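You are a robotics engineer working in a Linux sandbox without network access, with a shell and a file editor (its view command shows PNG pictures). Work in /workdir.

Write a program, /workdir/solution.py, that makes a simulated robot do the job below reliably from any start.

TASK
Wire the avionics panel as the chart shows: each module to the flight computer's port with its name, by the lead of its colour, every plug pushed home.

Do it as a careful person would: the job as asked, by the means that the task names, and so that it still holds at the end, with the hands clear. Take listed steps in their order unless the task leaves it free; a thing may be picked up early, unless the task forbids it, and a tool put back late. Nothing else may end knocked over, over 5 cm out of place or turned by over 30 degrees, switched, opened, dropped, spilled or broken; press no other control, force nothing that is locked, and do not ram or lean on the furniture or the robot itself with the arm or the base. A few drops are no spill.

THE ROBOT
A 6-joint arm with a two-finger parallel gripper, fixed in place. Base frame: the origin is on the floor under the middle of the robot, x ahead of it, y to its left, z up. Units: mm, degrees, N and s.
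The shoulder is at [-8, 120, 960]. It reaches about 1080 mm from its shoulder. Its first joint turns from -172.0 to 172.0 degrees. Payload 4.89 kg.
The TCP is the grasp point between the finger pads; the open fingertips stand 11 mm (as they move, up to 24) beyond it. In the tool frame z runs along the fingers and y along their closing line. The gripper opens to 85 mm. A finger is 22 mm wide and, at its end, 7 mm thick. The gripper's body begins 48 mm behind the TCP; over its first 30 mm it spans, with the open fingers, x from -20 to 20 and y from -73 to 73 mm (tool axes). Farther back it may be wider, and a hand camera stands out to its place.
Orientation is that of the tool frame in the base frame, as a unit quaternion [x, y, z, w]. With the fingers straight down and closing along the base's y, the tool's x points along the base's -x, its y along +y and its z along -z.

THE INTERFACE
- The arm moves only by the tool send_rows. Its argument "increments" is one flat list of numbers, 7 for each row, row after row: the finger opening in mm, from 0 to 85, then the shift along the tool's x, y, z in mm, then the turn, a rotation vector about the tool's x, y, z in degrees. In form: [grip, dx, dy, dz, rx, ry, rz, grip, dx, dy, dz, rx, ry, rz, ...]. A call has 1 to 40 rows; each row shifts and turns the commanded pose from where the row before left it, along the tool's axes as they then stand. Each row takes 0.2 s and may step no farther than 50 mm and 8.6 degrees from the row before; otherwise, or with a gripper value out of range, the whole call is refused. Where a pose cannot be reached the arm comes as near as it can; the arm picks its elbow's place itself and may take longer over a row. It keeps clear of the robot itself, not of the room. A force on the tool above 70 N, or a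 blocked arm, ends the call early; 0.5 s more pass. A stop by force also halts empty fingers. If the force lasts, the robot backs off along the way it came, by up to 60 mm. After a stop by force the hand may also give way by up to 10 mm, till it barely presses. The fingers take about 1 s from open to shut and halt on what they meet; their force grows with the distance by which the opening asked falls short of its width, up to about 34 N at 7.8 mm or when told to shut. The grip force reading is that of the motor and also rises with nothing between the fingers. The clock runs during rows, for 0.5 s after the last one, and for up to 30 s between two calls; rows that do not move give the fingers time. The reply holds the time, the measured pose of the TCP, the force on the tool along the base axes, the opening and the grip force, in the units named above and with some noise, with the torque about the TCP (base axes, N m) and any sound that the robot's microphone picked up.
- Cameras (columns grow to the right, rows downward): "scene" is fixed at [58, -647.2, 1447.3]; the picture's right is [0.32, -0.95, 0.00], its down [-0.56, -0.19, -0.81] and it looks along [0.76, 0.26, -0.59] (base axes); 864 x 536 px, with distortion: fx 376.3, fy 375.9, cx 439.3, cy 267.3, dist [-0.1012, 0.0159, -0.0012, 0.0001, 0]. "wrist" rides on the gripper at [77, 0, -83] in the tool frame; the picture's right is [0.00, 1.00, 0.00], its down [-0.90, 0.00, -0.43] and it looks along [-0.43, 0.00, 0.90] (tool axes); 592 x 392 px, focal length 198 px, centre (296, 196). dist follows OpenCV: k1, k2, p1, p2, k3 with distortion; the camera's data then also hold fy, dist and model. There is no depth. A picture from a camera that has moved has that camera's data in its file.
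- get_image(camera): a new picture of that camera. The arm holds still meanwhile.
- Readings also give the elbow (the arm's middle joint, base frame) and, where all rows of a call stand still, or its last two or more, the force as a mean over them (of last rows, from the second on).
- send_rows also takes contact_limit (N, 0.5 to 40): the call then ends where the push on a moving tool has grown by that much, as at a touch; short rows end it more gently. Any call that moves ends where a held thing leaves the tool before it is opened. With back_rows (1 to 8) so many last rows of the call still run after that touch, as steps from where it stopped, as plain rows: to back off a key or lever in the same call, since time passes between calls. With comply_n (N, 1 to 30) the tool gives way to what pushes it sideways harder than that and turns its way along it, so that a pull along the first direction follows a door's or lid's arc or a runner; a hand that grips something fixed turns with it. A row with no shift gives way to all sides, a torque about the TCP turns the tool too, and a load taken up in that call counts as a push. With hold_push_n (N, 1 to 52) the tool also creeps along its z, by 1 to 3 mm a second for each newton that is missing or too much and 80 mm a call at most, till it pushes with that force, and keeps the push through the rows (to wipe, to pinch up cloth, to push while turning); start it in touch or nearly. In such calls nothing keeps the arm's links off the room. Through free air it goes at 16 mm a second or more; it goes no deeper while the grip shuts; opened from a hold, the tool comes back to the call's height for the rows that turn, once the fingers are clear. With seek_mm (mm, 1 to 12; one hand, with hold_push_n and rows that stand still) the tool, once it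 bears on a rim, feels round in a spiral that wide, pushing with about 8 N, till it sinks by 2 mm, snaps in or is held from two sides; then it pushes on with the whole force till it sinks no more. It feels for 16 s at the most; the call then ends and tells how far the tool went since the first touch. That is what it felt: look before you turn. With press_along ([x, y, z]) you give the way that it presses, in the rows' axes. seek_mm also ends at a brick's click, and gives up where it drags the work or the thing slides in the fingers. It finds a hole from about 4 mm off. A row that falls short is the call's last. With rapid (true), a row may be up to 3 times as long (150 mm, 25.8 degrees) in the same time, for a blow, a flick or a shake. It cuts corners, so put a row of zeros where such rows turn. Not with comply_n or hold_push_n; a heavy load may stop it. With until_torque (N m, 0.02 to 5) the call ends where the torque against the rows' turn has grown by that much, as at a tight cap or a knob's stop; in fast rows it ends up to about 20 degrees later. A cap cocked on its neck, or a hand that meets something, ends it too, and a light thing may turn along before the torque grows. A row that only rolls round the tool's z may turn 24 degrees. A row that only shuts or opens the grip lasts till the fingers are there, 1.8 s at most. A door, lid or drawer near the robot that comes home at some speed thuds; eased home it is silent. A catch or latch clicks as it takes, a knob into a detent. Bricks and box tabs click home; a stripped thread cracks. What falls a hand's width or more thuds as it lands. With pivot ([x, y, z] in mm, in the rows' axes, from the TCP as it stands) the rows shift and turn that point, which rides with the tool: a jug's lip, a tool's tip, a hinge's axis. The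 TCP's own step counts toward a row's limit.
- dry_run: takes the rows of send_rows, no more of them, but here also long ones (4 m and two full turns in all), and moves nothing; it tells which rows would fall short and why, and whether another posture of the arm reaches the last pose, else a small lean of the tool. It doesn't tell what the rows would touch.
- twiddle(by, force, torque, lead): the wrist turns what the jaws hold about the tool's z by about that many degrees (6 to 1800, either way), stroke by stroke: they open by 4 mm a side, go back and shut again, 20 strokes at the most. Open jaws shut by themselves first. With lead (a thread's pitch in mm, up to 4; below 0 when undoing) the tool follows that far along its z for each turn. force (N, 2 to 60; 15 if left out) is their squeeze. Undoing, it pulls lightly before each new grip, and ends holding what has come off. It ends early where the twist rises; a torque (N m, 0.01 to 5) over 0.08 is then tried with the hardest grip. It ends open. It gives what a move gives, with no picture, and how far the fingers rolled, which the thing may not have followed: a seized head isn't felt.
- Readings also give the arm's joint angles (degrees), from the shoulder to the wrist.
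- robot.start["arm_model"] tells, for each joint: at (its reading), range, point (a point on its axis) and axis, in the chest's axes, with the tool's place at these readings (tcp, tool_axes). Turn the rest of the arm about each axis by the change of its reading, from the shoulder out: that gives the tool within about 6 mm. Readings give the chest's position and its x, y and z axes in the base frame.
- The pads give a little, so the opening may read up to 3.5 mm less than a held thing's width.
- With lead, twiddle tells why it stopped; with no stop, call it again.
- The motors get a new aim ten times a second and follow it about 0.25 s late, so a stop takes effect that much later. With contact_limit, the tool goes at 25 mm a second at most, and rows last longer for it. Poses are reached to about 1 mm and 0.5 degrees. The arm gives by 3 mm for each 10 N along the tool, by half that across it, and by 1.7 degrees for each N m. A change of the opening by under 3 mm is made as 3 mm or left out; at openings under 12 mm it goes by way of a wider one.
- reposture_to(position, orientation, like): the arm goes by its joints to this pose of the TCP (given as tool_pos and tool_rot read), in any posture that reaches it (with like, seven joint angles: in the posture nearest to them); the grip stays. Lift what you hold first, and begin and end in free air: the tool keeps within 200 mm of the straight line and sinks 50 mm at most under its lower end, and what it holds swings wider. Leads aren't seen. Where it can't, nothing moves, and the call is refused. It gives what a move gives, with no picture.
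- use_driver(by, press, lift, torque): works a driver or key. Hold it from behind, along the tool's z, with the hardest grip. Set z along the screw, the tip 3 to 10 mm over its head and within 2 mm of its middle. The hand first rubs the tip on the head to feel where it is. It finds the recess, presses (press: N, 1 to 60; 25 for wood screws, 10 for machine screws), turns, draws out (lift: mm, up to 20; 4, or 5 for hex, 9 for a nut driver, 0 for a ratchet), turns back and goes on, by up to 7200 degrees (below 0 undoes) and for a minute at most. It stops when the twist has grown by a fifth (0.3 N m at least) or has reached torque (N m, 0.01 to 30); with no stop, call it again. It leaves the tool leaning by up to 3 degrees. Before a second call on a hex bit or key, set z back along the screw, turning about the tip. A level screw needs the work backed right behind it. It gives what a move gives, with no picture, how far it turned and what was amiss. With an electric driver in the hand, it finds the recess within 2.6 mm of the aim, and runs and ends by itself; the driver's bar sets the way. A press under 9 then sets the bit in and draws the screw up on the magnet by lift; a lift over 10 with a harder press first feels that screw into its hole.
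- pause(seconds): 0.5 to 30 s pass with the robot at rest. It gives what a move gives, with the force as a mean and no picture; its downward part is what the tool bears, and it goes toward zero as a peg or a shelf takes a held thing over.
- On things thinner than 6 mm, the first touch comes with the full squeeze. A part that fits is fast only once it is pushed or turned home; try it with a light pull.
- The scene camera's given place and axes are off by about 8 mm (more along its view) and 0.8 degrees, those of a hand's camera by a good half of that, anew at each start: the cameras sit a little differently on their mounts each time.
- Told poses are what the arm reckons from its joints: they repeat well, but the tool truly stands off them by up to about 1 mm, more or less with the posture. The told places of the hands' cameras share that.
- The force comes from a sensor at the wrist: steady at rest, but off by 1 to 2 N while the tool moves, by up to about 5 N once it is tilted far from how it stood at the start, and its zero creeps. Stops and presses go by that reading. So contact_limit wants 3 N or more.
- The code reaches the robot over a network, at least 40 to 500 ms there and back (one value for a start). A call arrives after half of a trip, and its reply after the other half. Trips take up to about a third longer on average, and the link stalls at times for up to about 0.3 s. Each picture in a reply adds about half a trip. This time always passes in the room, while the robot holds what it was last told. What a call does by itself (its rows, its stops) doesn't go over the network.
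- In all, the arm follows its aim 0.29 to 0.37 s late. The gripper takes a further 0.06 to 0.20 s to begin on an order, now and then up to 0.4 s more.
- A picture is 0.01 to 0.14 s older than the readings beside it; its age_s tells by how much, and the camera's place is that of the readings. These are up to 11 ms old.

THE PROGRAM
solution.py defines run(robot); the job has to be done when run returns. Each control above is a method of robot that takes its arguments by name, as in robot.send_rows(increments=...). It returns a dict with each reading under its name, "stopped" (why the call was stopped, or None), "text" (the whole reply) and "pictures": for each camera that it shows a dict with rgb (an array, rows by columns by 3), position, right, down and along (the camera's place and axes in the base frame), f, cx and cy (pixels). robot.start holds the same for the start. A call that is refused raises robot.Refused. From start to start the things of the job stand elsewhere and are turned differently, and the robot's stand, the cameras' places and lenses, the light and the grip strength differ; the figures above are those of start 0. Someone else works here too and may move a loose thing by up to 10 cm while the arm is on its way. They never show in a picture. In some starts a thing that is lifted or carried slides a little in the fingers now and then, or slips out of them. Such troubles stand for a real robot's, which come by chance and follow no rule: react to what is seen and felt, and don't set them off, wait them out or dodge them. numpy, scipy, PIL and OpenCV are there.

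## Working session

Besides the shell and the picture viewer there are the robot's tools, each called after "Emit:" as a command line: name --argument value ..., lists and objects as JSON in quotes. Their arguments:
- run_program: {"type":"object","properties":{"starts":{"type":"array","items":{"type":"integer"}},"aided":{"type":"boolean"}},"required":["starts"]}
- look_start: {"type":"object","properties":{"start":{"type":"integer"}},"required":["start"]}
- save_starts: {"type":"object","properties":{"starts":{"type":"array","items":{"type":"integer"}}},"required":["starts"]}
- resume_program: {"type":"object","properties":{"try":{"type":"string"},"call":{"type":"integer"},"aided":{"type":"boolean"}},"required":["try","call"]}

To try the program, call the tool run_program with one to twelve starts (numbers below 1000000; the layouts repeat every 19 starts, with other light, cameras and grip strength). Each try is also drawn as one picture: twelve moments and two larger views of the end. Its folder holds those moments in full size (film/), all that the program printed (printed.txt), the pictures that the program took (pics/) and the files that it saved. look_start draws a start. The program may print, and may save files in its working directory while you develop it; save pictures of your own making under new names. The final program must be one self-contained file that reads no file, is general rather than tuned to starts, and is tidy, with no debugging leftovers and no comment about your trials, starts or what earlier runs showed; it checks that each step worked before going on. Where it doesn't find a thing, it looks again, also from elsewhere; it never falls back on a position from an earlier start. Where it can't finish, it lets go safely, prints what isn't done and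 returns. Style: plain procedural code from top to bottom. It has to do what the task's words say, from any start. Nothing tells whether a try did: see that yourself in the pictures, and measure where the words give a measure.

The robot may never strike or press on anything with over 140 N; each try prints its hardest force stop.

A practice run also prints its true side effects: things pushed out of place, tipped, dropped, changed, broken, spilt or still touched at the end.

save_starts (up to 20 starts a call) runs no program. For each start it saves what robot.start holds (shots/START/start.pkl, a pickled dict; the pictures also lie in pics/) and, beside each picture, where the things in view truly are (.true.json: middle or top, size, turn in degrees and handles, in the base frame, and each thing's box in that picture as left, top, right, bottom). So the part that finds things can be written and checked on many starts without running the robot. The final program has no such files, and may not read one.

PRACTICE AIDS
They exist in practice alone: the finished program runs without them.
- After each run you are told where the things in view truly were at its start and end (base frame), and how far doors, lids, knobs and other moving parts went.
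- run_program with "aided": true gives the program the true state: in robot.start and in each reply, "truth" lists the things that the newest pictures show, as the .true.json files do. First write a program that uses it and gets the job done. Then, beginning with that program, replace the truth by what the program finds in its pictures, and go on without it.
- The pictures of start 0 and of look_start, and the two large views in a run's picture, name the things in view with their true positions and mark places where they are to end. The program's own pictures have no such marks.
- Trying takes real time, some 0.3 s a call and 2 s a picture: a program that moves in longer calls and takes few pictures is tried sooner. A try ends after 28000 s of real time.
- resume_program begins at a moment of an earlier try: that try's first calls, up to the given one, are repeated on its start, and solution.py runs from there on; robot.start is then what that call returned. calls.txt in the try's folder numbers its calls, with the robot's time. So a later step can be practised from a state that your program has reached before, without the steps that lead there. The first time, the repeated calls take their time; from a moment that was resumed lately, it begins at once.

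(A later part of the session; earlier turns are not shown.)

View /tmp/m1.png

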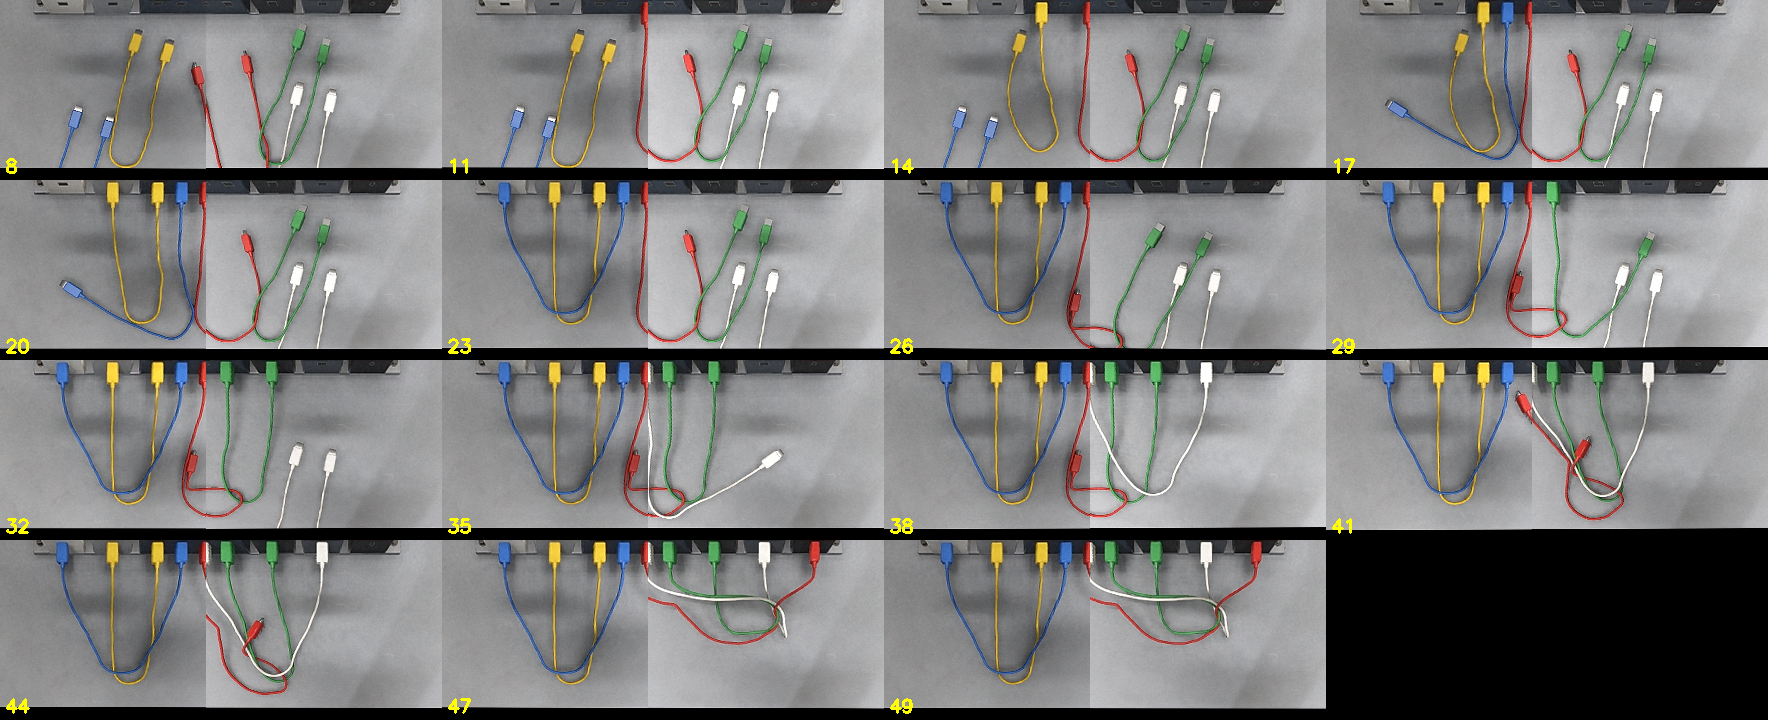

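```bash
cd /workdir/dev; wc -l p1.py p2.py p3.py hook.py mk.sh; cat mk.sh; cat hook.py; cat p1.py
```

```text
  369 p1.py
  122 p2.py
  311 p3.py
   22 hook.py
    5 mk.sh
  829 total
#!/bin/sh
# mk.sh dbg -> development build, mk.sh -> clean build
cd /workdir/dev
if [ "$1" = dbg ]; then cat p1.py p2.py p3.py hook.py > ../solution.py; else cat p1.py p2.py p3.py | grep -v '^ *note(' > ../solution.py; fi
cd /tmp && python3 -B -c "import sys; sys.path.insert(0,'/workdir'); import solution"


# ---- development hook
import pickle as _pickle, time as _time, traceback as _tb
_views = []
_log = open("log.txt", "w")
def note(*a):
    print(*[np.round(x, 1).tolist() if isinstance(x, (np.ndarray, np.floating)) else x for x in a], f"[v{len(_views)}]", file=_log, flush=True)
_look, _run = look, run
def look(job):
    r = job.robot.get_image(camera="wrist"); p = r["pictures"]["wrist"]
    import sys as _s
    _views.append(dict(picture=p, truth=r.get("truth"), frame=job.frame.copy(), mount=job.mount.copy(), who=_s._getframe(1).f_code.co_name,
                       reading={k: v for k, v in job.reading.items() if k not in ("pictures", "truth")}, held=getattr(job, "held", None)))
    return p
def run(robot):
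    t0 = _time.time()
    try:
        _run(robot)
    finally:
        _pickle.dump(_views, open("out.pkl", "wb"))
        print("real", round(_time.time() - t0), "cpu", round(_time.process_time()))
"""Wire the avionics panel: five coloured leads, each from its module to the flight computer.

Units are mm, degrees and N. The panel frame has its origin on the bench under the middle of the
flight computer's front, x into the panel, y along it to the left and z up. Plugs, sockets and hand
poses are given in that frame.
"""
from collections import Counter, namedtuple
from itertools import product
from types import SimpleNamespace

import cv2
import numpy as np
from scipy.optimize import least_squares
from scipy.spatial.transform import Rotation

# The ports from left to right: the lead's colour, the place along the front, the label's width, and a
# spot (x, y, yaw) where the port's plug can wait without getting under the leads wired before it.
Port = namedtuple("Port", "name colour y label waiting")
GPS = Port("GPS module", "blue", 216, 54, (-110, 250, 0))
CAMERA = Port("CAMERA module", "yellow", 140, 54, (-70, 128, 0))
FC_CAMERA = Port("computer's CAMERA port", "yellow", 72, 34, (-90, 72, 0))
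FC_GPS = Port("computer's GPS port", "blue", 36, 34, (-140, 190, 0))
FC_POWER = Port("computer's POWER port", "red", 0, 34, (-90, 0, 0))
FC_RADIO = Port("computer's RADIO port", "white", -36, 34, (-130, -205, 0))
FC_LIDAR = Port("computer's LIDAR port", "green", -72, 34, (-90, -80, 0))
LIDAR = Port("LIDAR module", "green", -140, 54, (-90, -145, 0))
RADIO = Port("RADIO module", "white", -216, 54, (-110, -270, 0))
POWER = Port("POWER module", "red", -292, 54, (-205, 12, -35))
PORTS = [GPS, CAMERA, FC_CAMERA, FC_GPS, FC_POWER, FC_RADIO, FC_LIDAR, LIDAR, RADIO, POWER]
PORT_HEIGHT = 34.0
PANEL_HEIGHT = 56.0
LABEL_ROWS = [(0.0, 49.0, 10.0), (12.0, 56.0, 14.0)]  # front and top: x, z, and depth as seen from above

# The connectors: the body's width and height, the socket's hole, how far the metal nose stands ahead of
# the body's middle, and how deep it goes in.
FLAT = SimpleNamespace(width=17.0, height=10.0, hole=(13.0, 5.5), round=False, nose=25.0, depth=9.3)
SQUARE = SimpleNamespace(width=16.0, height=13.0, hole=(13.0, 9.5), round=False, nose=28.0, depth=13.3)
BARREL = SimpleNamespace(width=13.0, height=12.0, hole=(6.5, 6.5), round=True, nose=26.0, depth=10.0)
KINDS = {"blue": FLAT, "yellow": FLAT, "white": FLAT, "green": SQUARE, "red": BARREL}
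BODY_LENGTH = 28.0

# The strong colours: hue, and the saturations between which a pixel begins to count.
HUES = {"red": (3, 0.25, 0.52), "yellow": (47, 0.25, 0.55), "green": (126, 0.12, 0.27), "blue": (218, 0.18, 0.38)}

WIDE_OPEN = 85.0
SHUT = 0.0
FINGER_PLAY = 9.0  # how much wider than a plug the fingers open
FINGER_REACH = 23.7  # from the TCP to the tips of nearly shut fingers
FINGER_HALF_WIDTH = 11.0
FINGER_THICKNESS = 7.0
MOST_YAW = 145.0
CARRY_HEIGHT = 58.0

# Corners of the hand in the tool frame, with the fingers a little open.
HAND_CORNERS = np.array([(a * x, b * y, z) for a in (-1, 1) for b in (-1, 1)
                         for x, y, z in ((11, 21, 20), (14, 27, -12), (20, 40, -30), (20, 62, -48))]
                        + [(-57, 30, -72), (-57, -30, -72)], float)


class Trouble(Exception):
    """The job cannot go on."""


# ---------------------------------------------------------------- geometry

def turn(yaw):
    return Rotation.from_euler("z", yaw, degrees=True).as_matrix()


def hand(yaw=0.0, lean=0.0, roll=0.0):
    """Tool axes: fingers down, the camera behind, and the wrist leaning back by lean."""
    return Rotation.from_euler("ZYX", [yaw, -lean, roll], degrees=True).as_matrix() @ np.diag([-1.0, 1.0, -1.0])


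def ramp(value, low, high):
    return np.clip((value - low) / (high - low), 0.0, 1.0)


def wrap(angle):
    return (angle + 180.0) % 360.0 - 180.0


def to_base(frame, points):
    return np.asarray(points, float) @ turn(frame[3]).T + frame[:3]


def from_base(frame, points):
    return (np.asarray(points, float) - frame[:3]) @ turn(frame[3])


def arm_sizes(start):
    """The arm's link lengths and the place where its first two axes cross."""
    model = start["arm_model"]
    point, axis = np.array(model["point"]), np.array(model["axis"])
    shoulder, elbow, wrist, tcp = point[1], point[3], point[4], np.array(model["tcp"])
    links = sum(np.linalg.norm(np.cross(b - a, axis[1])) for a, b in ((shoulder, elbow), (elbow, wrist)))
    return SimpleNamespace(root=np.array(start["chest position"]) + [point[0][0], point[0][1], shoulder[2]],
                           links=links, side=abs((point[5] - point[0]) @ axis[1]),
                           wrist=abs((tcp - point[5]) @ axis[5]), tool=abs((tcp - point[5]) @ axis[6]))


def spare_reach(job, position, axes):
    """By how much the arm could stretch farther at this pose of the hand."""
    arm, fingers = job.arm, turn(job.frame[3]) @ axes[:, 2]
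    wrist = to_base(job.frame, position) - arm.tool * fingers - arm.root
    heading = np.arctan2(wrist[1], wrist[0]) - np.arcsin(min(1.0, arm.side / np.hypot(*wrist[:2])))
    across = np.array([-np.sin(heading), np.cos(heading), 0.0])
    link = np.cross(fingers, across)
    return arm.links - np.linalg.norm(wrist - arm.side * across - arm.wrist * link / np.linalg.norm(link))


# ---------------------------------------------------------------- motion

def tool_pose(job):
    """The measured place and axes of the hand."""
    axes = Rotation.from_quat(job.reading["tool_rot"]).as_matrix()
    return from_base(job.frame, job.reading["tool_pos"]), turn(job.frame[3]).T @ axes


def tool_force(job):
    """The force on the hand, as a mean where the reading has one."""
    return np.array(job.reading.get("mean force", job.reading["ft_force"])) @ turn(job.frame[3])


def set_frame(job, frame):
    """Change the frame that poses are given in."""
    frame = np.array(frame, float)
    job.aim = from_base(frame, to_base(job.frame, job.aim))
    job.axes = turn(job.frame[3] - frame[3]) @ job.axes
    job.frame = frame


def send(job, rows, **options):
    job.reading = job.robot.send_rows(increments=[float(value) for row in rows for value in row], **options)
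    job.snapped = job.snapped or "snap" in job.reading["text"]
    return job.reading["stopped"]


def move(job, position, axes=None, grip=None, step=35.0, rest=1, **options):
    """Move the hand in a straight line. Returns why it was stopped, or None."""
    position = np.array(position, float)
    axes = job.axes if axes is None else axes
    job.grip = job.grip if grip is None else grip
    start, start_axes, way = job.aim, job.axes, position - job.aim
    swing = Rotation.from_matrix(start_axes.T @ axes).as_rotvec(degrees=True)
    count = int(max(1, np.ceil(np.linalg.norm(way) / step), np.ceil(np.linalg.norm(swing) / 8.0)))

    def axes_at(share):
        return start_axes @ Rotation.from_rotvec(swing * share, degrees=True).as_matrix()

    rows = [[job.grip, *(way @ axes_at(i / count) / count), *(swing / count)] for i in range(count)]
    rows += [[job.grip, 0, 0, 0, 0, 0, 0]] * rest
    for first in range(0, len(rows), 40):
        stopped = send(job, rows[first:first + 40], **options)
        if stopped:
            here, here_axes = tool_pose(job)
            share = np.clip((here - start) @ way / max(way @ way, 1e-6), 0.0, 1.0)
            job.aim, job.axes = start + share * way, axes_at(share)
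            if np.linalg.norm(job.aim - here) > 3.0 or np.abs(job.axes - here_axes).max() > 0.03:
                job.aim, job.axes = here, here_axes
            return stopped
    job.aim, job.axes = position, axes
    return None


def trim(job, share=1.0):
    """Take the hand's measured offset from its aim into account in the next move. For free air only."""
    here, here_axes = tool_pose(job)
    twist = Rotation.from_matrix(job.axes.T @ here_axes).as_rotvec()
    job.aim = job.aim + share * (here - job.aim)
    job.axes = job.axes @ Rotation.from_rotvec(share * twist).as_matrix()


def travel(job, position, axes, grip=None):
    """A move through free air, which must not meet anything."""
    for _ in range(2):
        stopped = move(job, position, axes, grip)
        if not stopped:
            here, here_axes = tool_pose(job)
            if np.linalg.norm(here - job.aim) > 1.5 or np.abs(here_axes - job.axes).max() > 0.015:
                trim(job, 0.7)
            return
    raise Trouble(f"the arm was stopped on its way ({stopped})")


# ---------------------------------------------------------------- pictures

def look(job):
    return job.robot.get_image(camera="wrist")["pictures"]["wrist"]


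def camera(picture, mount, frame):
    """The wrist camera in a frame, with its mount's error (shift, turn, focal length in %) made good."""
    axes = np.array([picture["right"], picture["down"], picture["along"]]).T
    true_axes = axes @ Rotation.from_rotvec(mount[3:6], degrees=True).as_matrix()
    return SimpleNamespace(place=from_base(frame, picture["position"] + axes @ mount[:3]),
                           axes=turn(frame[3]).T @ true_axes, f=picture["f"] * (1 + mount[6] / 100),
                           centre=np.array([picture["cx"], picture["cy"]]))


def project(cam, points):
    local = (np.asarray(points, float) - cam.place) @ cam.axes
    return cam.f * local[..., :2] / np.maximum(local[..., 2:], 1.0) + cam.centre


def sample(image, cam, points, how=cv2.INTER_LINEAR):
    """The image's values at a grid of points in space."""
    pixels = np.clip(project(cam, points), -9999, 9999).astype(np.float32)
    return cv2.remap(image, pixels[..., 0], pixels[..., 1], how)


def grid(xs, ys, zs):
    """A plane of points; one of the three arguments is a single number."""
    return np.squeeze(np.stack(np.meshgrid(xs, ys, zs, indexing="ij"), axis=-1))


def soften(image, pixels):
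    return cv2.GaussianBlur(image, (0, 0), pixels)


def balanced(picture):
    """The picture with its colour cast taken out, judged by the grey bench that fills most of it."""
    rgb = soften(picture["rgb"].astype(np.float32), 0.6)
    pixels = rgb[::4, ::4].reshape(-1, 3)
    light = pixels.mean(axis=1)
    pixels = pixels[(light > np.percentile(light, 45)) & (pixels.max(axis=1) < 250)]
    cast = np.median(pixels / pixels.mean(axis=1, keepdims=True), axis=0)
    return rgb / cast.astype(np.float32)


def colour_maps(rgb):
    """For each of the strong colours, how far every pixel shows it (0 to 1)."""
    hue, _, value = cv2.split(cv2.cvtColor(rgb, cv2.COLOR_RGB2HSV))
    saturation = (value - rgb.min(axis=2)) / (value + 12.0)
    return {name: (ramp(saturation, low, high) * ramp(np.abs(wrap(hue - centre)), 30, 20)).astype(np.float32)
            for name, (centre, low, high) in HUES.items()}


# ---------------------------------------------------------------- finding the panel

def match_labels(picture):
    """The panel frame that best explains the rows of coloured labels, and how well it does."""
    maps = colour_maps(balanced(picture))
    cam = camera(picture, np.zeros(7), np.zeros(4))
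    labels = [(port.colour, port.y, port.label) for port in PORTS if port.colour in maps]

    def search(xs, ys, heights, yaws, cell):
        best = (-1.0, None)
        pad = int(330 / cell)
        wide_ys = ys[0] + cell * np.arange(-pad, len(ys) + pad)
        for height, yaw in product(heights, yaws):
            score = 0.0
            for x, z, depth in LABEL_ROWS:
                points = grid(xs + x, wide_ys, height + z) @ turn(yaw).T
                flat = {name: sample(layer, cam, points) for name, layer in maps.items()}
                for name, y, width in labels:
                    size = (int(width / cell) | 1, int(depth / cell) | 1)
                    inner = cv2.blur(flat[name], size)
                    around = cv2.blur(flat[name], (size[0] + 2 * int(12 / cell), size[1] + 2 * int(6 / cell)))
                    first = pad + int(round(y / cell))
                    score = score + np.sqrt(np.maximum(inner - 0.6 * around, 0))[:, first:first + len(ys)]
            i, j = np.unravel_index(score.argmax(), score.shape)
            if score[i, j] > best[0]:
                best = (score[i, j], np.array([*(turn(yaw) @ [xs[i], ys[j], height]), yaw]))
        return best[0] / len(labels) / len(LABEL_ROWS), best[1]

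    _, rough = search(np.arange(560, 1080, 4.0), np.arange(-320, 420, 4.0),
                      np.arange(680, 801, 20.0), np.arange(-15, 16, 1.5), 4.0)
    x, y, z = rough[:3] @ turn(rough[3])
    return search(x + np.arange(-60, 60, 2.0), y + np.arange(-40, 40, 2.0),
                  z + np.arange(-24, 25, 2.0), rough[3] + np.arange(-2, 2.1, 0.5), 2.0)


def find_panel(job):
    for x, y, z in ((690, 70, 1020), (690, -110, 1050), (690, 250, 1050), (560, 70, 1120)):
        travel(job, (x, y, z), hand(lean=25), WIDE_OPEN)
        score, frame = match_labels(look(job))
        if score > 0.4:
            set_frame(job, frame)
            return
    raise Trouble("the panel was not found")


def socket_patterns(kind, cell):
    """Orthonormal patterns for a socket's picture: three for its surroundings, two for hole and rim."""
    width, height = kind.hole
    y, z = np.meshgrid(*[cell * np.arange(-n, n + 1) for n in (int((width / 2 + 3.5) / cell), int((height / 2 + 3.5) / cell))],
                       indexing="ij")
    out = np.hypot(y, z) - width / 2 if kind.round else np.maximum(abs(y) - width / 2, abs(z) - height / 2)
    hole, whole = ramp(out, cell / 2, -cell / 2), ramp(out - 1.0, cell / 2, -cell / 2)
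    shapes = [np.ones_like(y), y, z] + [soften(shape, 0.7 / cell) for shape in (hole, whole - hole)]
    basis = np.linalg.qr(np.array([shape.ravel() for shape in shapes]).T)[0]
    return [column.reshape(y.shape).astype(np.float32) for column in basis.T]


def find_socket(grey, cam, port, span, cell=0.4):
    """The pixel of a port's socket, looked for within span of where it should be, or None."""
    patterns = socket_patterns(KINDS[port.colour], cell)
    steps = int(span / cell)
    ys, zs = [cell * np.arange(-(n // 2 + steps), n // 2 + steps + 1) for n in patterns[0].shape]
    points = grid(0.0, port.y + ys, PORT_HEIGHT + zs)
    pixels = project(cam, points[[0, 0, -1, -1], [0, -1, 0, -1]])
    if (pixels < 0).any() or (pixels > grey.shape[::-1]).any() or np.linalg.norm(points[0, 0] - cam.place) > 280:
        return None
    patch = sample(grey, cam, points, cv2.INTER_CUBIC)
    patch -= patch.mean()
    parts = [cv2.matchTemplate(patch, pattern, cv2.TM_CCORR) ** 2 for pattern in patterns]
    total = cv2.matchTemplate(patch * patch, np.ones_like(patterns[0]), cv2.TM_CCORR)
    fit = (parts[3] + parts[4]) / (total - parts[0] - parts[1] - parts[2] + 0.1)
    i, j = np.unravel_index(fit.argmax(), fit.shape)
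    if fit[i, j] < 0.55 or min(i, j) == 0 or max(i, j) == 2 * steps:
        return None
    dy, dz = [0.5 * (a - c) / (a - 2 * b + c - 1e-9) for a, b, c in (fit[i - 1:i + 2, j], fit[i, j - 1:j + 2])]
    return project(cam, [0.0, port.y + cell * (i + dy - steps), PORT_HEIGHT + cell * (j + dz - steps)])


def fit_panel(job, pictures, spans):
    """Fit the camera's mount and the panel frame to the sockets. Returns how many sightings agree."""
    greys = [np.log(picture["rgb"].astype(np.float32).mean(axis=2) + 8.0) for picture in pictures]
    unknown = np.concatenate([job.mount, job.frame])
    usual = np.array([15, 15, 15, 1.5, 1.5, 1.5, 0.5])

    def misses(values):
        cams = [camera(picture, values[:7], values[7:]) for picture in pictures]
        seen = [project(cams[i], [0.0, port.y, PORT_HEIGHT]) - pixel for i, port, pixel in sightings]
        return np.concatenate(seen + [0.3 * values[:7] / usual])

    for span in spans:
        sightings = []
        for i, picture in enumerate(pictures):
            cam = camera(picture, unknown[:7], unknown[7:])
            found = [(i, port, find_socket(greys[i], cam, port, span)) for port in PORTS]
            sightings += [sighting for sighting in found if sighting[2] is not None]
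        if len(sightings) < 12:
            return 0
        for loss, scale in (("soft_l1", 1.0), ("cauchy", 0.5)):
            unknown = least_squares(misses, unknown, loss=loss, f_scale=scale).x
    job.mount = unknown[:7]
    set_frame(job, unknown[7:])
    return int((np.linalg.norm(misses(unknown)[:2 * len(sightings)].reshape(-1, 2), axis=1) < 1.0).sum())


def view_sockets(job, shift):
    """Pictures of the panel's front, with the hand turned differently in each."""
    pictures = []
    for y, yaw, lean, roll in ((170, 0, 35, 0), (130, -30, 25, 0), (60, 0, 30, 22), (0, 0, 5, 0),
                               (-50, 0, 30, -22), (-130, 30, 25, 0), (-190, 0, 35, 0)):
        position = np.array([-55.0, y + shift, 85.0])
        while spare_reach(job, position, hand(yaw, lean, roll)) < 15:
            position[0] -= 10
        travel(job, position, hand(yaw, lean, roll), WIDE_OPEN)
        pictures.append(look(job))
    return pictures


def measure_panel(job):
    pictures = []
    for shift in (0, -35, 35):
        pictures += view_sockets(job, shift)
        if fit_panel(job, pictures, (12, 5, 2)) >= 20:
            return
    raise Trouble("the sockets could not be made out")


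def new_job(robot):
    job = SimpleNamespace(robot=robot, reading=robot.start, arm=arm_sizes(robot.start), frame=np.zeros(4),
                          mount=np.zeros(7), grip=WIDE_OPEN, snapped=False, held=None, home=set())
    job.aim, job.axes = tool_pose(job)
    return job
```

```bash
cd /workdir/dev; cat p2.py
```

```text
# ---------------------------------------------------------------- finding the plugs

def top_view(job, picture, middle, yaw, reach, cell, height=7.0):
    """Maps of the five lead colours on a level plane round a spot, along and across a heading."""
    xs, ys = [cell * np.arange(-int(half / cell), int(half / cell) + 1) for half in reach]
    points = grid(xs, ys, height) @ turn(yaw).T + [*middle, 0.0]
    rgb = sample(balanced(picture), camera(picture, job.mount, job.frame), points)
    maps = colour_maps(rgb)
    light = np.minimum(rgb.min(axis=2), 255.0)
    bare = (points[..., 0] < -8) & (sum(maps.values()) < 0.1) & (light > 0.45 * np.percentile(light, 75))
    window = (int(90 / cell),) * 2
    guess = cv2.blur(light * bare, window) / (cv2.blur(bare.astype(np.float32), window) + 1e-4)
    bench = cv2.medianBlur(np.where(bare, light, guess).astype(np.uint8), int(60 / cell) | 1)
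    maps["white"] = (ramp(light / (bench + 2.0), 1.13, 1.3) * (bench > 10)).astype(np.float32)
    for layer in maps.values():
        layer[points[..., 0] > -2.0] = 0.0
    return SimpleNamespace(maps=maps, points=points[..., :2], yaw=yaw, cell=cell)


def other_colours(view, colour):
    return np.minimum(1.0, sum(layer for name, layer in view.maps.items() if name != colour))


def plug_axes(view, plug):
    """How far each point of a top view lies ahead of a plug's middle, and how far to its left."""
    return np.moveaxis((view.points - plug.place) @ turn(plug.yaw)[:2, :2], -1, 0)


def plug_pattern(kind, yaw, cell):
    """Weights that answer to a plug's body with its cable behind and none of its colour round it."""
    steps = cell * np.arange(-int(38 / cell), int(38 / cell) + 1)
    along, across, _ = np.moveaxis(grid(steps, steps, 0.0) @ turn(yaw), -1, 0)
    end, side = BODY_LENGTH / 2 + 1, kind.width / 2 + 0.5

    def band(back, front, inner, outer):
        margins = (along - back, front - along, abs(across) - inner, outer - abs(across))
        weights = np.prod([ramp(margin, -cell / 2, cell / 2) for margin in margins], axis=0)
        return weights / weights.sum()

    return (0.8 * band(-end, end, 2, side) + 0.2 * band(-end - 20, -end, -9, 2.5)
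            - 0.4 * band(-end, end, side, side + 6) - 0.3 * band(end, end + 8, -9, side)
            - 0.3 * band(-end - 8, -end, 4.5, side + 2)).astype(np.float32)


def match_plugs(view, colour, yaws, least, farthest=0.0):
    """The plugs of one colour in a top view whose ends stay short of x = farthest, the clearest first."""
    kind, layer, hidden = KINDS[colour], view.maps[colour], other_colours(view, colour)
    layer = layer + hidden * np.minimum(1.0, soften(layer, 3 / view.cell) / (soften(1 - hidden, 3 / view.cell) + 0.05))
    scores = []
    for yaw in yaws:
        score = cv2.filter2D(layer, -1, plug_pattern(kind, yaw, view.cell), borderType=cv2.BORDER_CONSTANT)
        extent = max(17.0, kind.nose * abs(np.cos(np.radians(view.yaw + yaw))))
        scores.append(score * (view.points[..., 0] + extent < farthest))
    scores = np.array(scores)
    best, plugs = scores.max(axis=0), []
    while best.max() > least:
        i, j = np.unravel_index(best.argmax(), best.shape)
        plug = SimpleNamespace(colour=colour, place=view.points[i, j], score=best[i, j],
                               yaw=wrap(view.yaw + yaws[scores[:, i, j].argmax()]))
        plugs.append(plug)
        along, across = plug_axes(view, plug)
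        best[(abs(along + 6) < 32) & (abs(across) < 14)] = 0.0
    return plugs


def seat(job, picture, port):
    """The plug in a port, with its place counted from where it sits when home, or None."""
    kind = KINDS[port.colour]
    home = np.array([kind.depth - kind.nose, port.y])
    view = top_view(job, picture, home - [20, 0], 0.0, (45, 45), 0.75, PORT_HEIGHT + 1)
    for plug in match_plugs(view, port.colour, np.arange(-24, 25, 2), 0.35, farthest=20):
        plug.place = plug.place - home
        if abs(plug.place[1]) < 9 and plug.place[0] > -9:
            return plug
    return None


def survey(job, shift=(0, 0, 0)):
    """Look over the bench. Returns the loose plugs and the top views, and notes which ports are filled."""
    scene = SimpleNamespace(plugs=[], views=[], seats={})
    middles = sorted((140, -215), key=lambda y: abs(y - job.aim[1]))
    for y in middles:
        position = np.array([-95.0, y, 217.0]) + shift
        while spare_reach(job, position, hand()) < 15:
            position[0] -= 10
        travel(job, position, hand(), WIDE_OPEN)
        picture = look(job)
        scene.views.append(top_view(job, picture, (position[0] - 50, y), 0.0, (150, 250), 2.0))
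        for port in PORTS:
            if y == min(middles, key=lambda middle: abs(middle - port.y)):
                scene.seats[port] = seat(job, picture, port)
    for colour in KINDS:
        found = [plug for view in scene.views for plug in match_plugs(view, colour, np.arange(-180, 180, 10), 0.45, 3.0)]
        chosen = []
        for plug in sorted(found, key=lambda plug: -plug.score):
            if all(np.linalg.norm(plug.place - other.place) > 16 for other in chosen):
                chosen.append(plug)
        empty = [port for port in PORTS if port.colour == colour and not scene.seats[port]]
        scene.plugs += chosen[:len(empty)]
    return scene


def inspect(job, plug):
    """Look closely at a plug. Returns it as it lies now, with a top view, or None if it has gone."""
    for _ in range(3):
        yaw = np.clip(plug.yaw, -MOST_YAW, MOST_YAW)
        position, axes = np.array([*plug.place, 115.0]) + turn(yaw) @ [30, 0, 0], hand(yaw, 15)
        while spare_reach(job, position, axes) < 12:
            position[0] -= 5
        travel(job, position, axes, KINDS[plug.colour].width + FINGER_PLAY)
        view = top_view(job, look(job), plug.place, plug.yaw, (70, 70), 1.0)
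        found = match_plugs(view, plug.colour, np.arange(-180, 180, 4), 0.4, 3.0)
        found = [other for other in found if np.linalg.norm(other.place - plug.place) < 20]
        if not found:
            return None
        turned, plug = abs(wrap(found[0].yaw - plug.yaw)), found[0]
        plug.view = view
        if turned < 25:
            return plug
    return None
```

```bash
cd /workdir/dev; cat p3.py
```

```text
# ---------------------------------------------------------------- picking up and putting down

def grasp_position(place, yaw, axes, height=0.8, behind=3.5):
    """Where the hand stands to hold a plug, with the fingertips' lowest corner at a height."""
    drop = FINGER_HALF_WIDTH * abs(axes[2, 0]) + 15.0 * abs(axes[2, 1])
    return np.array([*place, height + drop]) - turn(yaw) @ [behind, 0, 0] - FINGER_REACH * axes[:, 2]


def panel_gap(position, axes):
    """How far the hand stays in front of the panel, which steps back towards its top."""
    corners = position + HAND_CORNERS @ axes.T
    heights = corners[:, 2]
    return (np.select([heights < 10, heights < PANEL_HEIGHT + 4, heights < 88], [-4.0, 0.0, 26.0], 40.0) - corners[:, 0]).min()


def port_lean(job, port):
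    """The least lean of the hand that brings a port within easy reach."""
    for lean in range(0, 30, 5):
        if spare_reach(job, grasp_position((-5, port.y), 0, hand(0, lean), 45), hand(0, lean)) > 15:
            return lean
    return 30


def choose_grasp(job, plug, port):
    """Hand axes for a plug, and whether the plug can go into its port with that hold."""
    yaw = np.clip(plug.yaw, -MOST_YAW, MOST_YAW)
    grasps = [(hand(yaw, lean), True) for lean in range(port_lean(job, port), 31, 5)]
    grasps += [(hand(0, tilt) @ turn(-share * yaw), False) for share in (1.0, 0.85, 0.7) for tilt in range(0, 31, 5)]

    def room(grasp):
        position = grasp_position(plug.place, yaw, grasp[0])
        return min(panel_gap(position, grasp[0]) - 2, spare_reach(job, position, grasp[0]) - 15, 0.0)

    return max(grasps, key=room)


def choose_approach(plug, attempt):
    """Where beside the plug the fingers can come down clear of other cables, and whether any lie close."""
    kind, view = KINDS[plug.colour], plug.view
    along, across = plug_axes(view, plug)
    own = ((abs(along) < 20) & (abs(across) < kind.width / 2 + 3)) | ((along < 0) & (abs(across) < 5 - 0.2 * along - 2))
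    foreign = np.maximum(other_colours(view, plug.colour), view.maps[plug.colour] * ~own)
    foreign[(along > 12) & (along < 32) & (abs(across) < 9)] = 0.0
    half_span = (kind.width + FINGER_PLAY) / 2 + FINGER_THICKNESS + 1

    def clutter(offset):
        under = (abs(along + 3.5 - offset[0]) < FINGER_HALF_WIDTH + 1) & (abs(across - offset[1]) < half_span)
        too_near = (view.points[..., 0] > -8) & under
        return (foreign[under].sum() + 5.0 * too_near.sum() * any(offset)) * view.cell ** 2

    offsets = [np.array(offset) for offset in product((0, -14, -28, 14), (0, 10, -10, 20, -20, 32, -32))]
    offsets.sort(key=lambda offset: max(clutter(offset), 12.0) + 0.4 * np.linalg.norm(offset))
    return turn(plug.yaw) @ [*offsets[2 * (attempt // 2) % 8], 0.0], clutter((0, 0)) > 12.0


def nose_place(job):
    """The measured place of the held plug's nose."""
    position, axes = tool_pose(job)
    return position + axes @ job.held.nose


def move_nose(job, target, yaw=0.0, **options):
    """Bring the held plug's nose to a place, with the plug at a yaw."""
    axes = turn(yaw) @ job.held.axes
    return move(job, np.array(target) - axes @ job.held.nose, axes, **options)


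def holding(job, kind):
    return abs(job.reading["width"] - kind.width) < 1.3


def let_go(job, kind):
    """Open the fingers a little and take the hand up and away."""
    move(job, job.aim, grip=kind.width + FINGER_PLAY - 1, rest=1)
    job.held = None
    move(job, job.aim - 24 * job.axes[:, 2], step=12, rest=0)
    travel(job, [job.aim[0] - 8, job.aim[1], 105], job.axes)


def pick_up(job, plug, port, attempt):
    """Take hold of a plug on the bench. Returns whether that worked."""
    kind = KINDS[plug.colour]
    axes, square = choose_grasp(job, plug, port)
    offset, crowded = choose_approach(plug, attempt)
    position = grasp_position(plug.place, plug.yaw, axes, height=0.0)
    note("approach", offset, crowded, square, "gap", panel_gap(position, axes))

    def above(height):
        return position + height * axes[:, 2] / axes[2, 2]

    travel(job, above(46) + offset, axes, kind.width + FINGER_PLAY)
    trim(job, 0.8)
    stopped = move(job, above(kind.height + 1.5) + offset, axes, step=4, contact_limit=3.5)
    if not stopped and offset.any():
        stopped = move(job, above(kind.height + 1.5), axes, step=4, contact_limit=4)
    if not stopped:
        trim(job, 0.8)
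        lowest = 3.5 if crowded and attempt % 2 else -3.5
        move(job, above(lowest), axes, step=1.6, contact_limit=3.5)
    height = tool_pose(job)[0][2] - position[2]
    if stopped or height > kind.height - 4.5:
        note("blocked", stopped and "stop", height)
        let_go(job, kind)
        return False
    move(job, job.aim + [0, 0, 1.2], rest=0)
    move(job, job.aim, grip=SHUT, rest=2)
    here, here_axes = tool_pose(job)
    note("grip", job.reading["width"], here - position)
    if not holding(job, kind):
        let_go(job, kind)
        return False
    yaw = np.degrees(np.arctan2(-axes[0, 1], axes[1, 1]))
    nose = here_axes.T @ (np.array([*plug.place, kind.height / 2]) + turn(yaw) @ [kind.nose, 0, 0] - here)
    job.held = SimpleNamespace(kind=kind, nose=nose * [1, 0, 1], axes=turn(-yaw) @ axes, square=square)
    return True


def carry(job, target, yaw=0.0):
    """Lift the held plug and take its nose to a place. Returns whether it got there, still held."""
    nose = nose_place(job)
    move(job, job.aim + [min(0.0, -22 - nose[0]), 0, 8], step=10, rest=0, contact_limit=6)
    move(job, job.aim + [0, 0, CARRY_HEIGHT - nose[2] - 8], step=15, rest=0)
    for limit in (5, 8):
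        if not holding(job, job.held.kind):
            return False
        if not move_nose(job, target, yaw, contact_limit=limit):
            return holding(job, job.held.kind)
        note("carry stopped", job.reading["stopped"][:60], tool_force(job))
    return False


def put_down(job, kind):
    """Lower the held plug onto the bench where it is, and let go."""
    if job.reading["width"] > 2:
        move(job, job.aim - [max(0.0, nose_place(job)[0] + 40), 0, 0], step=5, contact_limit=20)
        low = job.aim - [0, 0, nose_place(job)[2] - kind.height / 2]
        if not move(job, low + [0, 0, 9], step=5, rest=0, contact_limit=4):
            move(job, low, step=1.6, contact_limit=4)
    let_go(job, kind)


def free_spot(scene, colour, wanted):
    """The place nearest to the wanted one where a plug would lie clear of the other leads."""
    view = min(scene.views, key=lambda view: abs(view.points[0, :, 1].mean() - wanted[1]))
    clutter = cv2.blur(other_colours(view, colour), (int(50 / view.cell) | 1, int(64 / view.cell) | 1))
    cost = np.linalg.norm((view.points - wanted) * [0.4, 1.0], axis=2) + 300 * clutter
    cost[(view.points[..., 0] > -65) | (view.points[..., 0] < -210)] = np.inf
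    return view.points[np.unravel_index(cost.argmin(), cost.shape)]


# ---------------------------------------------------------------- plugging in

def find_mouth(job, port):
    """Feel the panel's face with the nose, then try the socket gently. Returns the face's x once it enters."""
    kind, above = job.held.kind, PORT_HEIGHT + 13
    if move_nose(job, (-9, port.y, above), step=5, rest=0, contact_limit=6):
        return None
    if not move_nose(job, (9, port.y, above), step=1.0, contact_limit=4):
        return None
    face = nose_place(job)[0]
    for dy, dz in ((0, 0), (0, -1.8), (0, 1.8), (1.8, 0), (-1.8, 0), (0, -3.6), (0, 3.6)):
        mouth = np.array([face, port.y + dy, PORT_HEIGHT + dz])
        move(job, job.aim - [6, 0, 0], rest=0)
        move_nose(job, mouth - [6, 0, 0], step=8)
        for gap in (3.5, 1.5):
            trim(job, 0.9)
            move_nose(job, mouth - [gap, 0, 0])
        err = nose_place(job) - mouth
        job.snapped = False
        move_nose(job, mouth + [kind.depth + 7, 0, 0], step=0.8, contact_limit=14)
        note("probe", round(face, 1), (dy, dz), "err", err[1:], "got", nose_place(job) - mouth, job.snapped)
        if not holding(job, kind):
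            return None
        if nose_place(job)[0] - face > 3:
            return face
    return None


def push_home(job, travel_left):
    """Push the held plug straight ahead with a firm force. Returns whether it came up against a stop."""
    return bool(move(job, job.aim + [travel_left + 14, 0, 0], step=0.9, contact_limit=25))


def plug_in(job, port):
    """Put the held plug into a port and let go of it there. Returns whether it went in."""
    kind = job.held.kind
    face = find_mouth(job, port)
    if face is None:
        return False
    push_home(job, face + kind.depth - nose_place(job)[0])
    depth = nose_place(job)[0] - face
    note("home", depth, job.snapped)
    if not job.snapped and depth < kind.depth - 3:
        return False
    let_go(job, kind)
    return True


def press(job, port, seated):
    """Take hold of a plug that sits in its port and push it home once more."""
    kind, axes = KINDS[port.colour], hand(0, port_lean(job, port))
    position = grasp_position((kind.depth - kind.nose, port.y), 0, axes, PORT_HEIGHT - kind.height / 2 + 0.8, behind=4.0)
    travel(job, position + [0, 0, 50], axes, kind.width + FINGER_PLAY + (2 if abs(seated.yaw) > 7 else 0))
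    travel(job, position + [0, 0, 22], axes)
    trim(job, 0.9)
    move(job, position, axes, step=2.5, contact_limit=3.5)
    pressed = False
    if tool_pose(job)[0][2] - position[2] < kind.height - 4:
        move(job, job.aim, grip=SHUT, rest=2)
        before = tool_pose(job)[0]
        job.snapped = False
        pressed = holding(job, kind) and push_home(job, 6)
        note("press", port.y, job.reading["width"], before - position, tool_pose(job)[0] - before, job.snapped)
    let_go(job, kind)
    return pressed


# ---------------------------------------------------------------- the order of work

def pair_up(scene):
    """Give each empty port a loose plug of its colour, the left plug to the left port."""
    pairs = {}
    for colour in KINDS:
        ports = [port for port in PORTS if port.colour == colour and not scene.seats[port]]
        plugs = sorted((plug for plug in scene.plugs if plug.colour == colour), key=lambda plug: -plug.place[1])
        if len(plugs) == len(ports):
            pairs.update(zip(ports, plugs))
    return pairs


def in_lane(plug, port):
    """Whether a plug lies where the cable from a port will hang."""
    middle = np.mean([other.y for other in PORTS if other.colour == port.colour])
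    bend = port.y if port.colour == "red" else middle + 34 * np.sign(port.y - middle)
    lane = np.interp(plug.place[0], (-200, 0), (bend, port.y))
    return plug.place[0] > -240 and abs(plug.place[1] - lane) < (22 if plug.colour == port.colour else 32)


def next_step(pairs, moved):
    """The port whose plug is to be taken next, and whether it is only to be moved to its waiting spot.

    Inner loops are wired before the ones that cross them, and no loose plug may end under a wired cable."""
    order = [FC_POWER, FC_CAMERA, CAMERA, FC_GPS, GPS, FC_LIDAR, LIDAR, FC_RADIO, RADIO, POWER]
    if FC_CAMERA in pairs and in_lane(pairs[FC_CAMERA], FC_POWER):
        order[:2] = FC_CAMERA, FC_POWER
    if any(port in pairs and in_lane(pairs[port], CAMERA) for port in (FC_GPS, GPS)):
        order[2:5] = FC_GPS, GPS, CAMERA
    port = next(port for port in order if port in pairs)
    in_the_way = [other for other in pairs if other != port and in_lane(pairs[other], port)]
    if port.colour in ("green", "white") and POWER in pairs and pairs[POWER].place[1] < -40:
        in_the_way.insert(0, POWER)
    for other in in_the_way:
        if moved[other] < 2:
            return other, True
    return port, False


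def wire_one(job, scene, port, plug, only_move, attempt):
    """Take a plug into its port, or to a free spot if it is in the way or cannot go in as it is held."""
    kind = KINDS[port.colour]
    plug = inspect(job, plug)
    if plug is None or not pick_up(job, plug, port, attempt):
        return
    if job.held.square and not only_move:
        if carry(job, (-35, port.y, CARRY_HEIGHT)) and plug_in(job, port):
            return
        x, y, yaw = -90, port.y, 0
    else:
        x, y, yaw = port.waiting if only_move else (plug.place[0] - 40, plug.place[1], 0)
    if holding(job, kind):
        spot = free_spot(scene, port.colour, (x, y))
        carry(job, [*spot, CARRY_HEIGHT] + turn(yaw) @ [kind.nose, 0, 0], yaw)
    put_down(job, kind)


def wire_panel(job):
    """Work until every port holds its plug, pressed home."""
    moved, attempts, pressed, blind = Counter(), Counter(), set(), 0
    for _ in range(50):
        scene = survey(job, SURVEY_SHIFTS[blind % len(SURVEY_SHIFTS)])
        job.seats = scene.seats
        pairs = {port: plug for port, plug in pair_up(scene).items() if attempts[port] < 8}
        if pairs:
            port, only_move = next_step(pairs, moved)
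            note("==", port.colour, port.y, "move" if only_move else "", pairs[port].place, round(pairs[port].yaw), "t", job.reading["clock"], "filled", sum(map(bool, scene.seats.values())))
            wire_one(job, scene, port, pairs[port], only_move, attempts[port])
            moved[port] += only_move
            attempts[port] += not only_move
            pressed, blind = set(), 0
        elif not all(scene.seats.values()) and blind < len(SURVEY_SHIFTS) - 1:
            blind += 1
        else:
            note("seats", [(p.y, np.round(s.place, 1).tolist(), s.yaw) for p, s in scene.seats.items() if s])
            due = [port for port in PORTS if scene.seats[port] and port not in pressed]
            if not due:
                return
            pressed |= {port for port in due if press(job, port, scene.seats[port])}


SURVEY_SHIFTS = [(0, 0, 0), (0, 50, 0), (-70, -50, 60)]


def run(robot):
    job = new_job(robot)
    find_panel(job)
    measure_panel(job)
    note("frame", job.frame, job.mount)
    wire_panel(job)
    print("filled", sum(map(bool, job.seats.values())), job.reading["clock"])
```

View /workdir/start0/pics/000_scene.png

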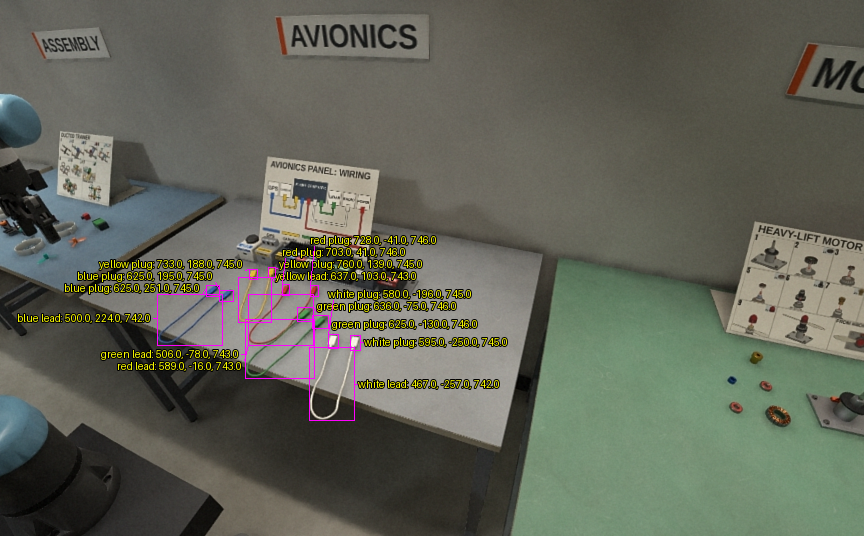

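```bash
cd /workdir; ls runs | tail -20; ls runs/012_start23 runs/012_start23/pics | head -40; cat dev/lg.py dev/v1.py dev/v0.py dev/t3.py; cat dev/lay.py
```

```text
002_start0
003_start0
004_start0
005_start0
006_start1
008_start0
008_start11
008_start17
009_start19
009_start30
010_start19
011_start38
011_start49
012_start20
012_start23
012_start24
012_start31
runs/012_start23:
calls.txt
film
film.png
log.txt
out.pkl
pics
printed.txt
solution.py

runs/012_start23/pics:
000_scene.json
000_scene.png
000_wrist.json
000_wrist.png
002_wrist.json
002_wrist.png
import sys,re
# compact log: one line per step
for d in sys.argv[1:]:
    print('#',d); line=''
    for l in open(d+'/log.txt'):
        l=re.sub(r' \[v\d+\]$','',l.strip()) if not l.startswith('==') else l.strip()
        l=l.replace(', ',',').replace('approach [0.0,0.0,0.0] False True','').replace('False','F').replace('True','T')
        l=re.sub(r'gap [1-9]\d+\.\d','',l); l=re.sub(r'filled \d+ ','',l)
        m=re.match(r'probe (\S+) (\S+) err (\S+) got \[([^,]+),.*',l)
        if m: l=f'p{m[1]}{"" if m[2]=="(0,0)" else m[2]}>{m[4]}'
        m=re.match(r'grip (\S+) \[.*,(\S+)\]',l)
        if m: l=f'w{m[1]} z{m[2]}'
        m=re.match(r'press (\S+) (\S+) \[.*,(\S+)\] \[([^,]+),.*\] (\w)',l)
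        if m: l=f'P{m[1]}:{m[4]}'+('!snap' if m[5]=='T' else '')+(f'(z{m[3]})' if abs(float(m[3]))>1.5 else '')
        if l.startswith('seats'):
            s=eval(l[6:].replace('np.float64','')); l='seats %d '%len(s)+str([(y,p,a) for y,p,a in s if abs(a)>5 or p[0]<-2.4 or abs(p[1])>3.5])
        if l.startswith(('==','seats','frame')): print(line) if line else 0; line=l
        else: line+=' '+l.strip()
    print(line)
import pickle,sys,numpy as np,cv2
from p1 import *
# ortho montage of survey pairs
from collections import namedtuple
V=pickle.load(open(sys.argv[1]+'/out.pkl','rb'))
S=[i for i,v in enumerate(V) if v['who']=='survey']
pairs=[(S[i],S[i+1]) for i in range(0,len(S)-1,2)]
if len(sys.argv)>2: pairs=[p for p in pairs if p[0] in map(int,sys.argv[2:])]
ims=[]
c=1.7 if len(pairs)>4 else .9
for a,b in pairs:
    parts=[]; a0=a
    if V[a]['reading']['tool_pos'][1]<V[b]['reading']['tool_pos'][1]: a,b=b,a
    for i,ys in ((a,np.arange(330,-20,-c)),(b,np.arange(-20,-420,-c))):
        v=V[i]; cam=camera(v['picture'],v['mount'],v['frame'])
        parts.append(sample(v['picture']['rgb'],cam,grid(np.arange(25,-280,-c),ys,5.),cv2.INTER_CUBIC))
    im=np.hstack(parts)[...,::-1].copy(); cv2.putText(im,str(a0),(5,im.shape[0]-8),0,.6,(0,255,255),2); ims.append(im)
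n=4 if len(pairs)>4 else 2
while len(ims)%n: ims.append(ims[0]*0)
cv2.imwrite('/tmp/m1.png',np.vstack([np.hstack(ims[i:i+n]) for i in range(0,len(ims),n)]))
import pickle,sys,numpy as np,cv2
V=pickle.load(open(sys.argv[1]+'/out.pkl','rb'))
idx=[int(a) for a in sys.argv[2:]] or range(len(V))
print([(i,v['who']) for i,v in enumerate(V)])
ims=[V[i]['picture']['rgb'][...,::-1] for i in idx]
while len(ims)%3: ims.append(ims[0]*0)
cv2.imwrite('/tmp/m1.png',np.vstack([np.hstack(ims[i:i+3]) for i in range(0,len(ims),3)]))
import pickle,sys,numpy as np,cv2,time,glob
np.set_printoptions(suppress=True,precision=2,linewidth=200)
from p1 import *
ims=[]
for d in sys.argv[1:]:
    V=pickle.load(open(d+'/out.pkl','rb')); p=V[0]['picture']
    sc,fr=match_labels(p); print(d,round(sc,2),fr,V[-1]['frame'])
    im=p['rgb'][...,::-1].copy(); cam=camera(p,np.zeros(7),fr)
    for port in PORTS:
        for x,z,_ in LABEL_ROWS: cv2.circle(im,tuple(int(a) for a in project(cam,[x,port.y,z])),1,(255,0,255),-1)
    ims.append(im)
while len(ims)%3: ims.append(ims[0]*0)
cv2.imwrite('/tmp/m1.png',np.vstack([np.hstack(ims[i:i+3]) for i in range(0,len(ims),3)]))
import pickle,json,numpy as np,cv2
from p1 import *
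ims=[];FR={}
for s in range(19):
    st=pickle.load(open(f'../shots/{s}/start.pkl','rb')); p=dict(st['pictures']['scene'])
    T=json.load(open(f'../shots/{s}/pics/000_scene.true.json'))['things']
    K=np.array([[p['f'],0,p['cx']],[0,p.get('fy',p['f']),p['cy']],[0,0,1]]); D=np.array(p.get('dist',[0]*5),float)
    K2=K.copy(); K2[1,1]=p['f']
    p['rgb']=cv2.undistort(p['rgb'],K,D,None,K2)
    P=[t for t in T if 'plug' in t['name']]
    b=np.array([[(t['box'][0]+t['box'][2])/2,(t['box'][1]+t['box'][3])/2] for t in P])
    b=cv2.undistortPoints(b[:,None],K,D,None,K2)[:,0]
    off=np.median(b-project(camera(p,np.zeros(7),np.zeros(4)),[t['centre'] for t in P]),0)
    p['cx']+=off[0]; p['cy']+=off[1]
    maps=colour_maps(balanced(p)); cam=camera(p,np.zeros(7),np.zeros(4))
    xs,ys=np.arange(700,1000,2.),np.arange(-60,260,2.)
    sc=0
    for n,y,w in PORTS:
        if n in maps:
            for x,z,d in LABEL_ROWS:
                for dy in (-w/3,0,w/3): sc=sc+sample(maps[n],cam,grid(xs+x,ys+y+dy,740+z))
    i,j=np.unravel_index(sc.argmax(),sc.shape); fr=np.array([xs[i],ys[j],740,0]); FR[s]=fr
    cam=camera(p,np.zeros(7),fr); c=1.7
    im=sample(p['rgb'],cam,grid(np.arange(20,-420,-c),np.arange(330,-430,-c),3.),cv2.INTER_CUBIC)[...,::-1].copy()
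    for n,y,w in PORTS: cv2.circle(im,(int((330-y)/c),int(20/c)),3,dict(red=(0,0,255),green=(0,200,0),blue=(255,0,0),yellow=(0,255,255),white=(255,255,255))[n],-1)
    cv2.putText(im,str(s),(5,im.shape[0]-8),0,.7,(0,255,255),2); ims.append(im)
    print(s,fr[:2],' '.join(f"{t['name'][0]}({t['centre'][0]-fr[0]:.0f},{t['centre'][1]-fr[1]:.0f},{t['yaw']+90:.0f})" for t in sorted(P,key=lambda t:-t['centre'][1])))
ims.append(ims[0]*0)
cv2.imwrite('/tmp/m1.png',np.vstack([np.hstack(ims[i:i+4]) for i in range(0,20,4)]))
```

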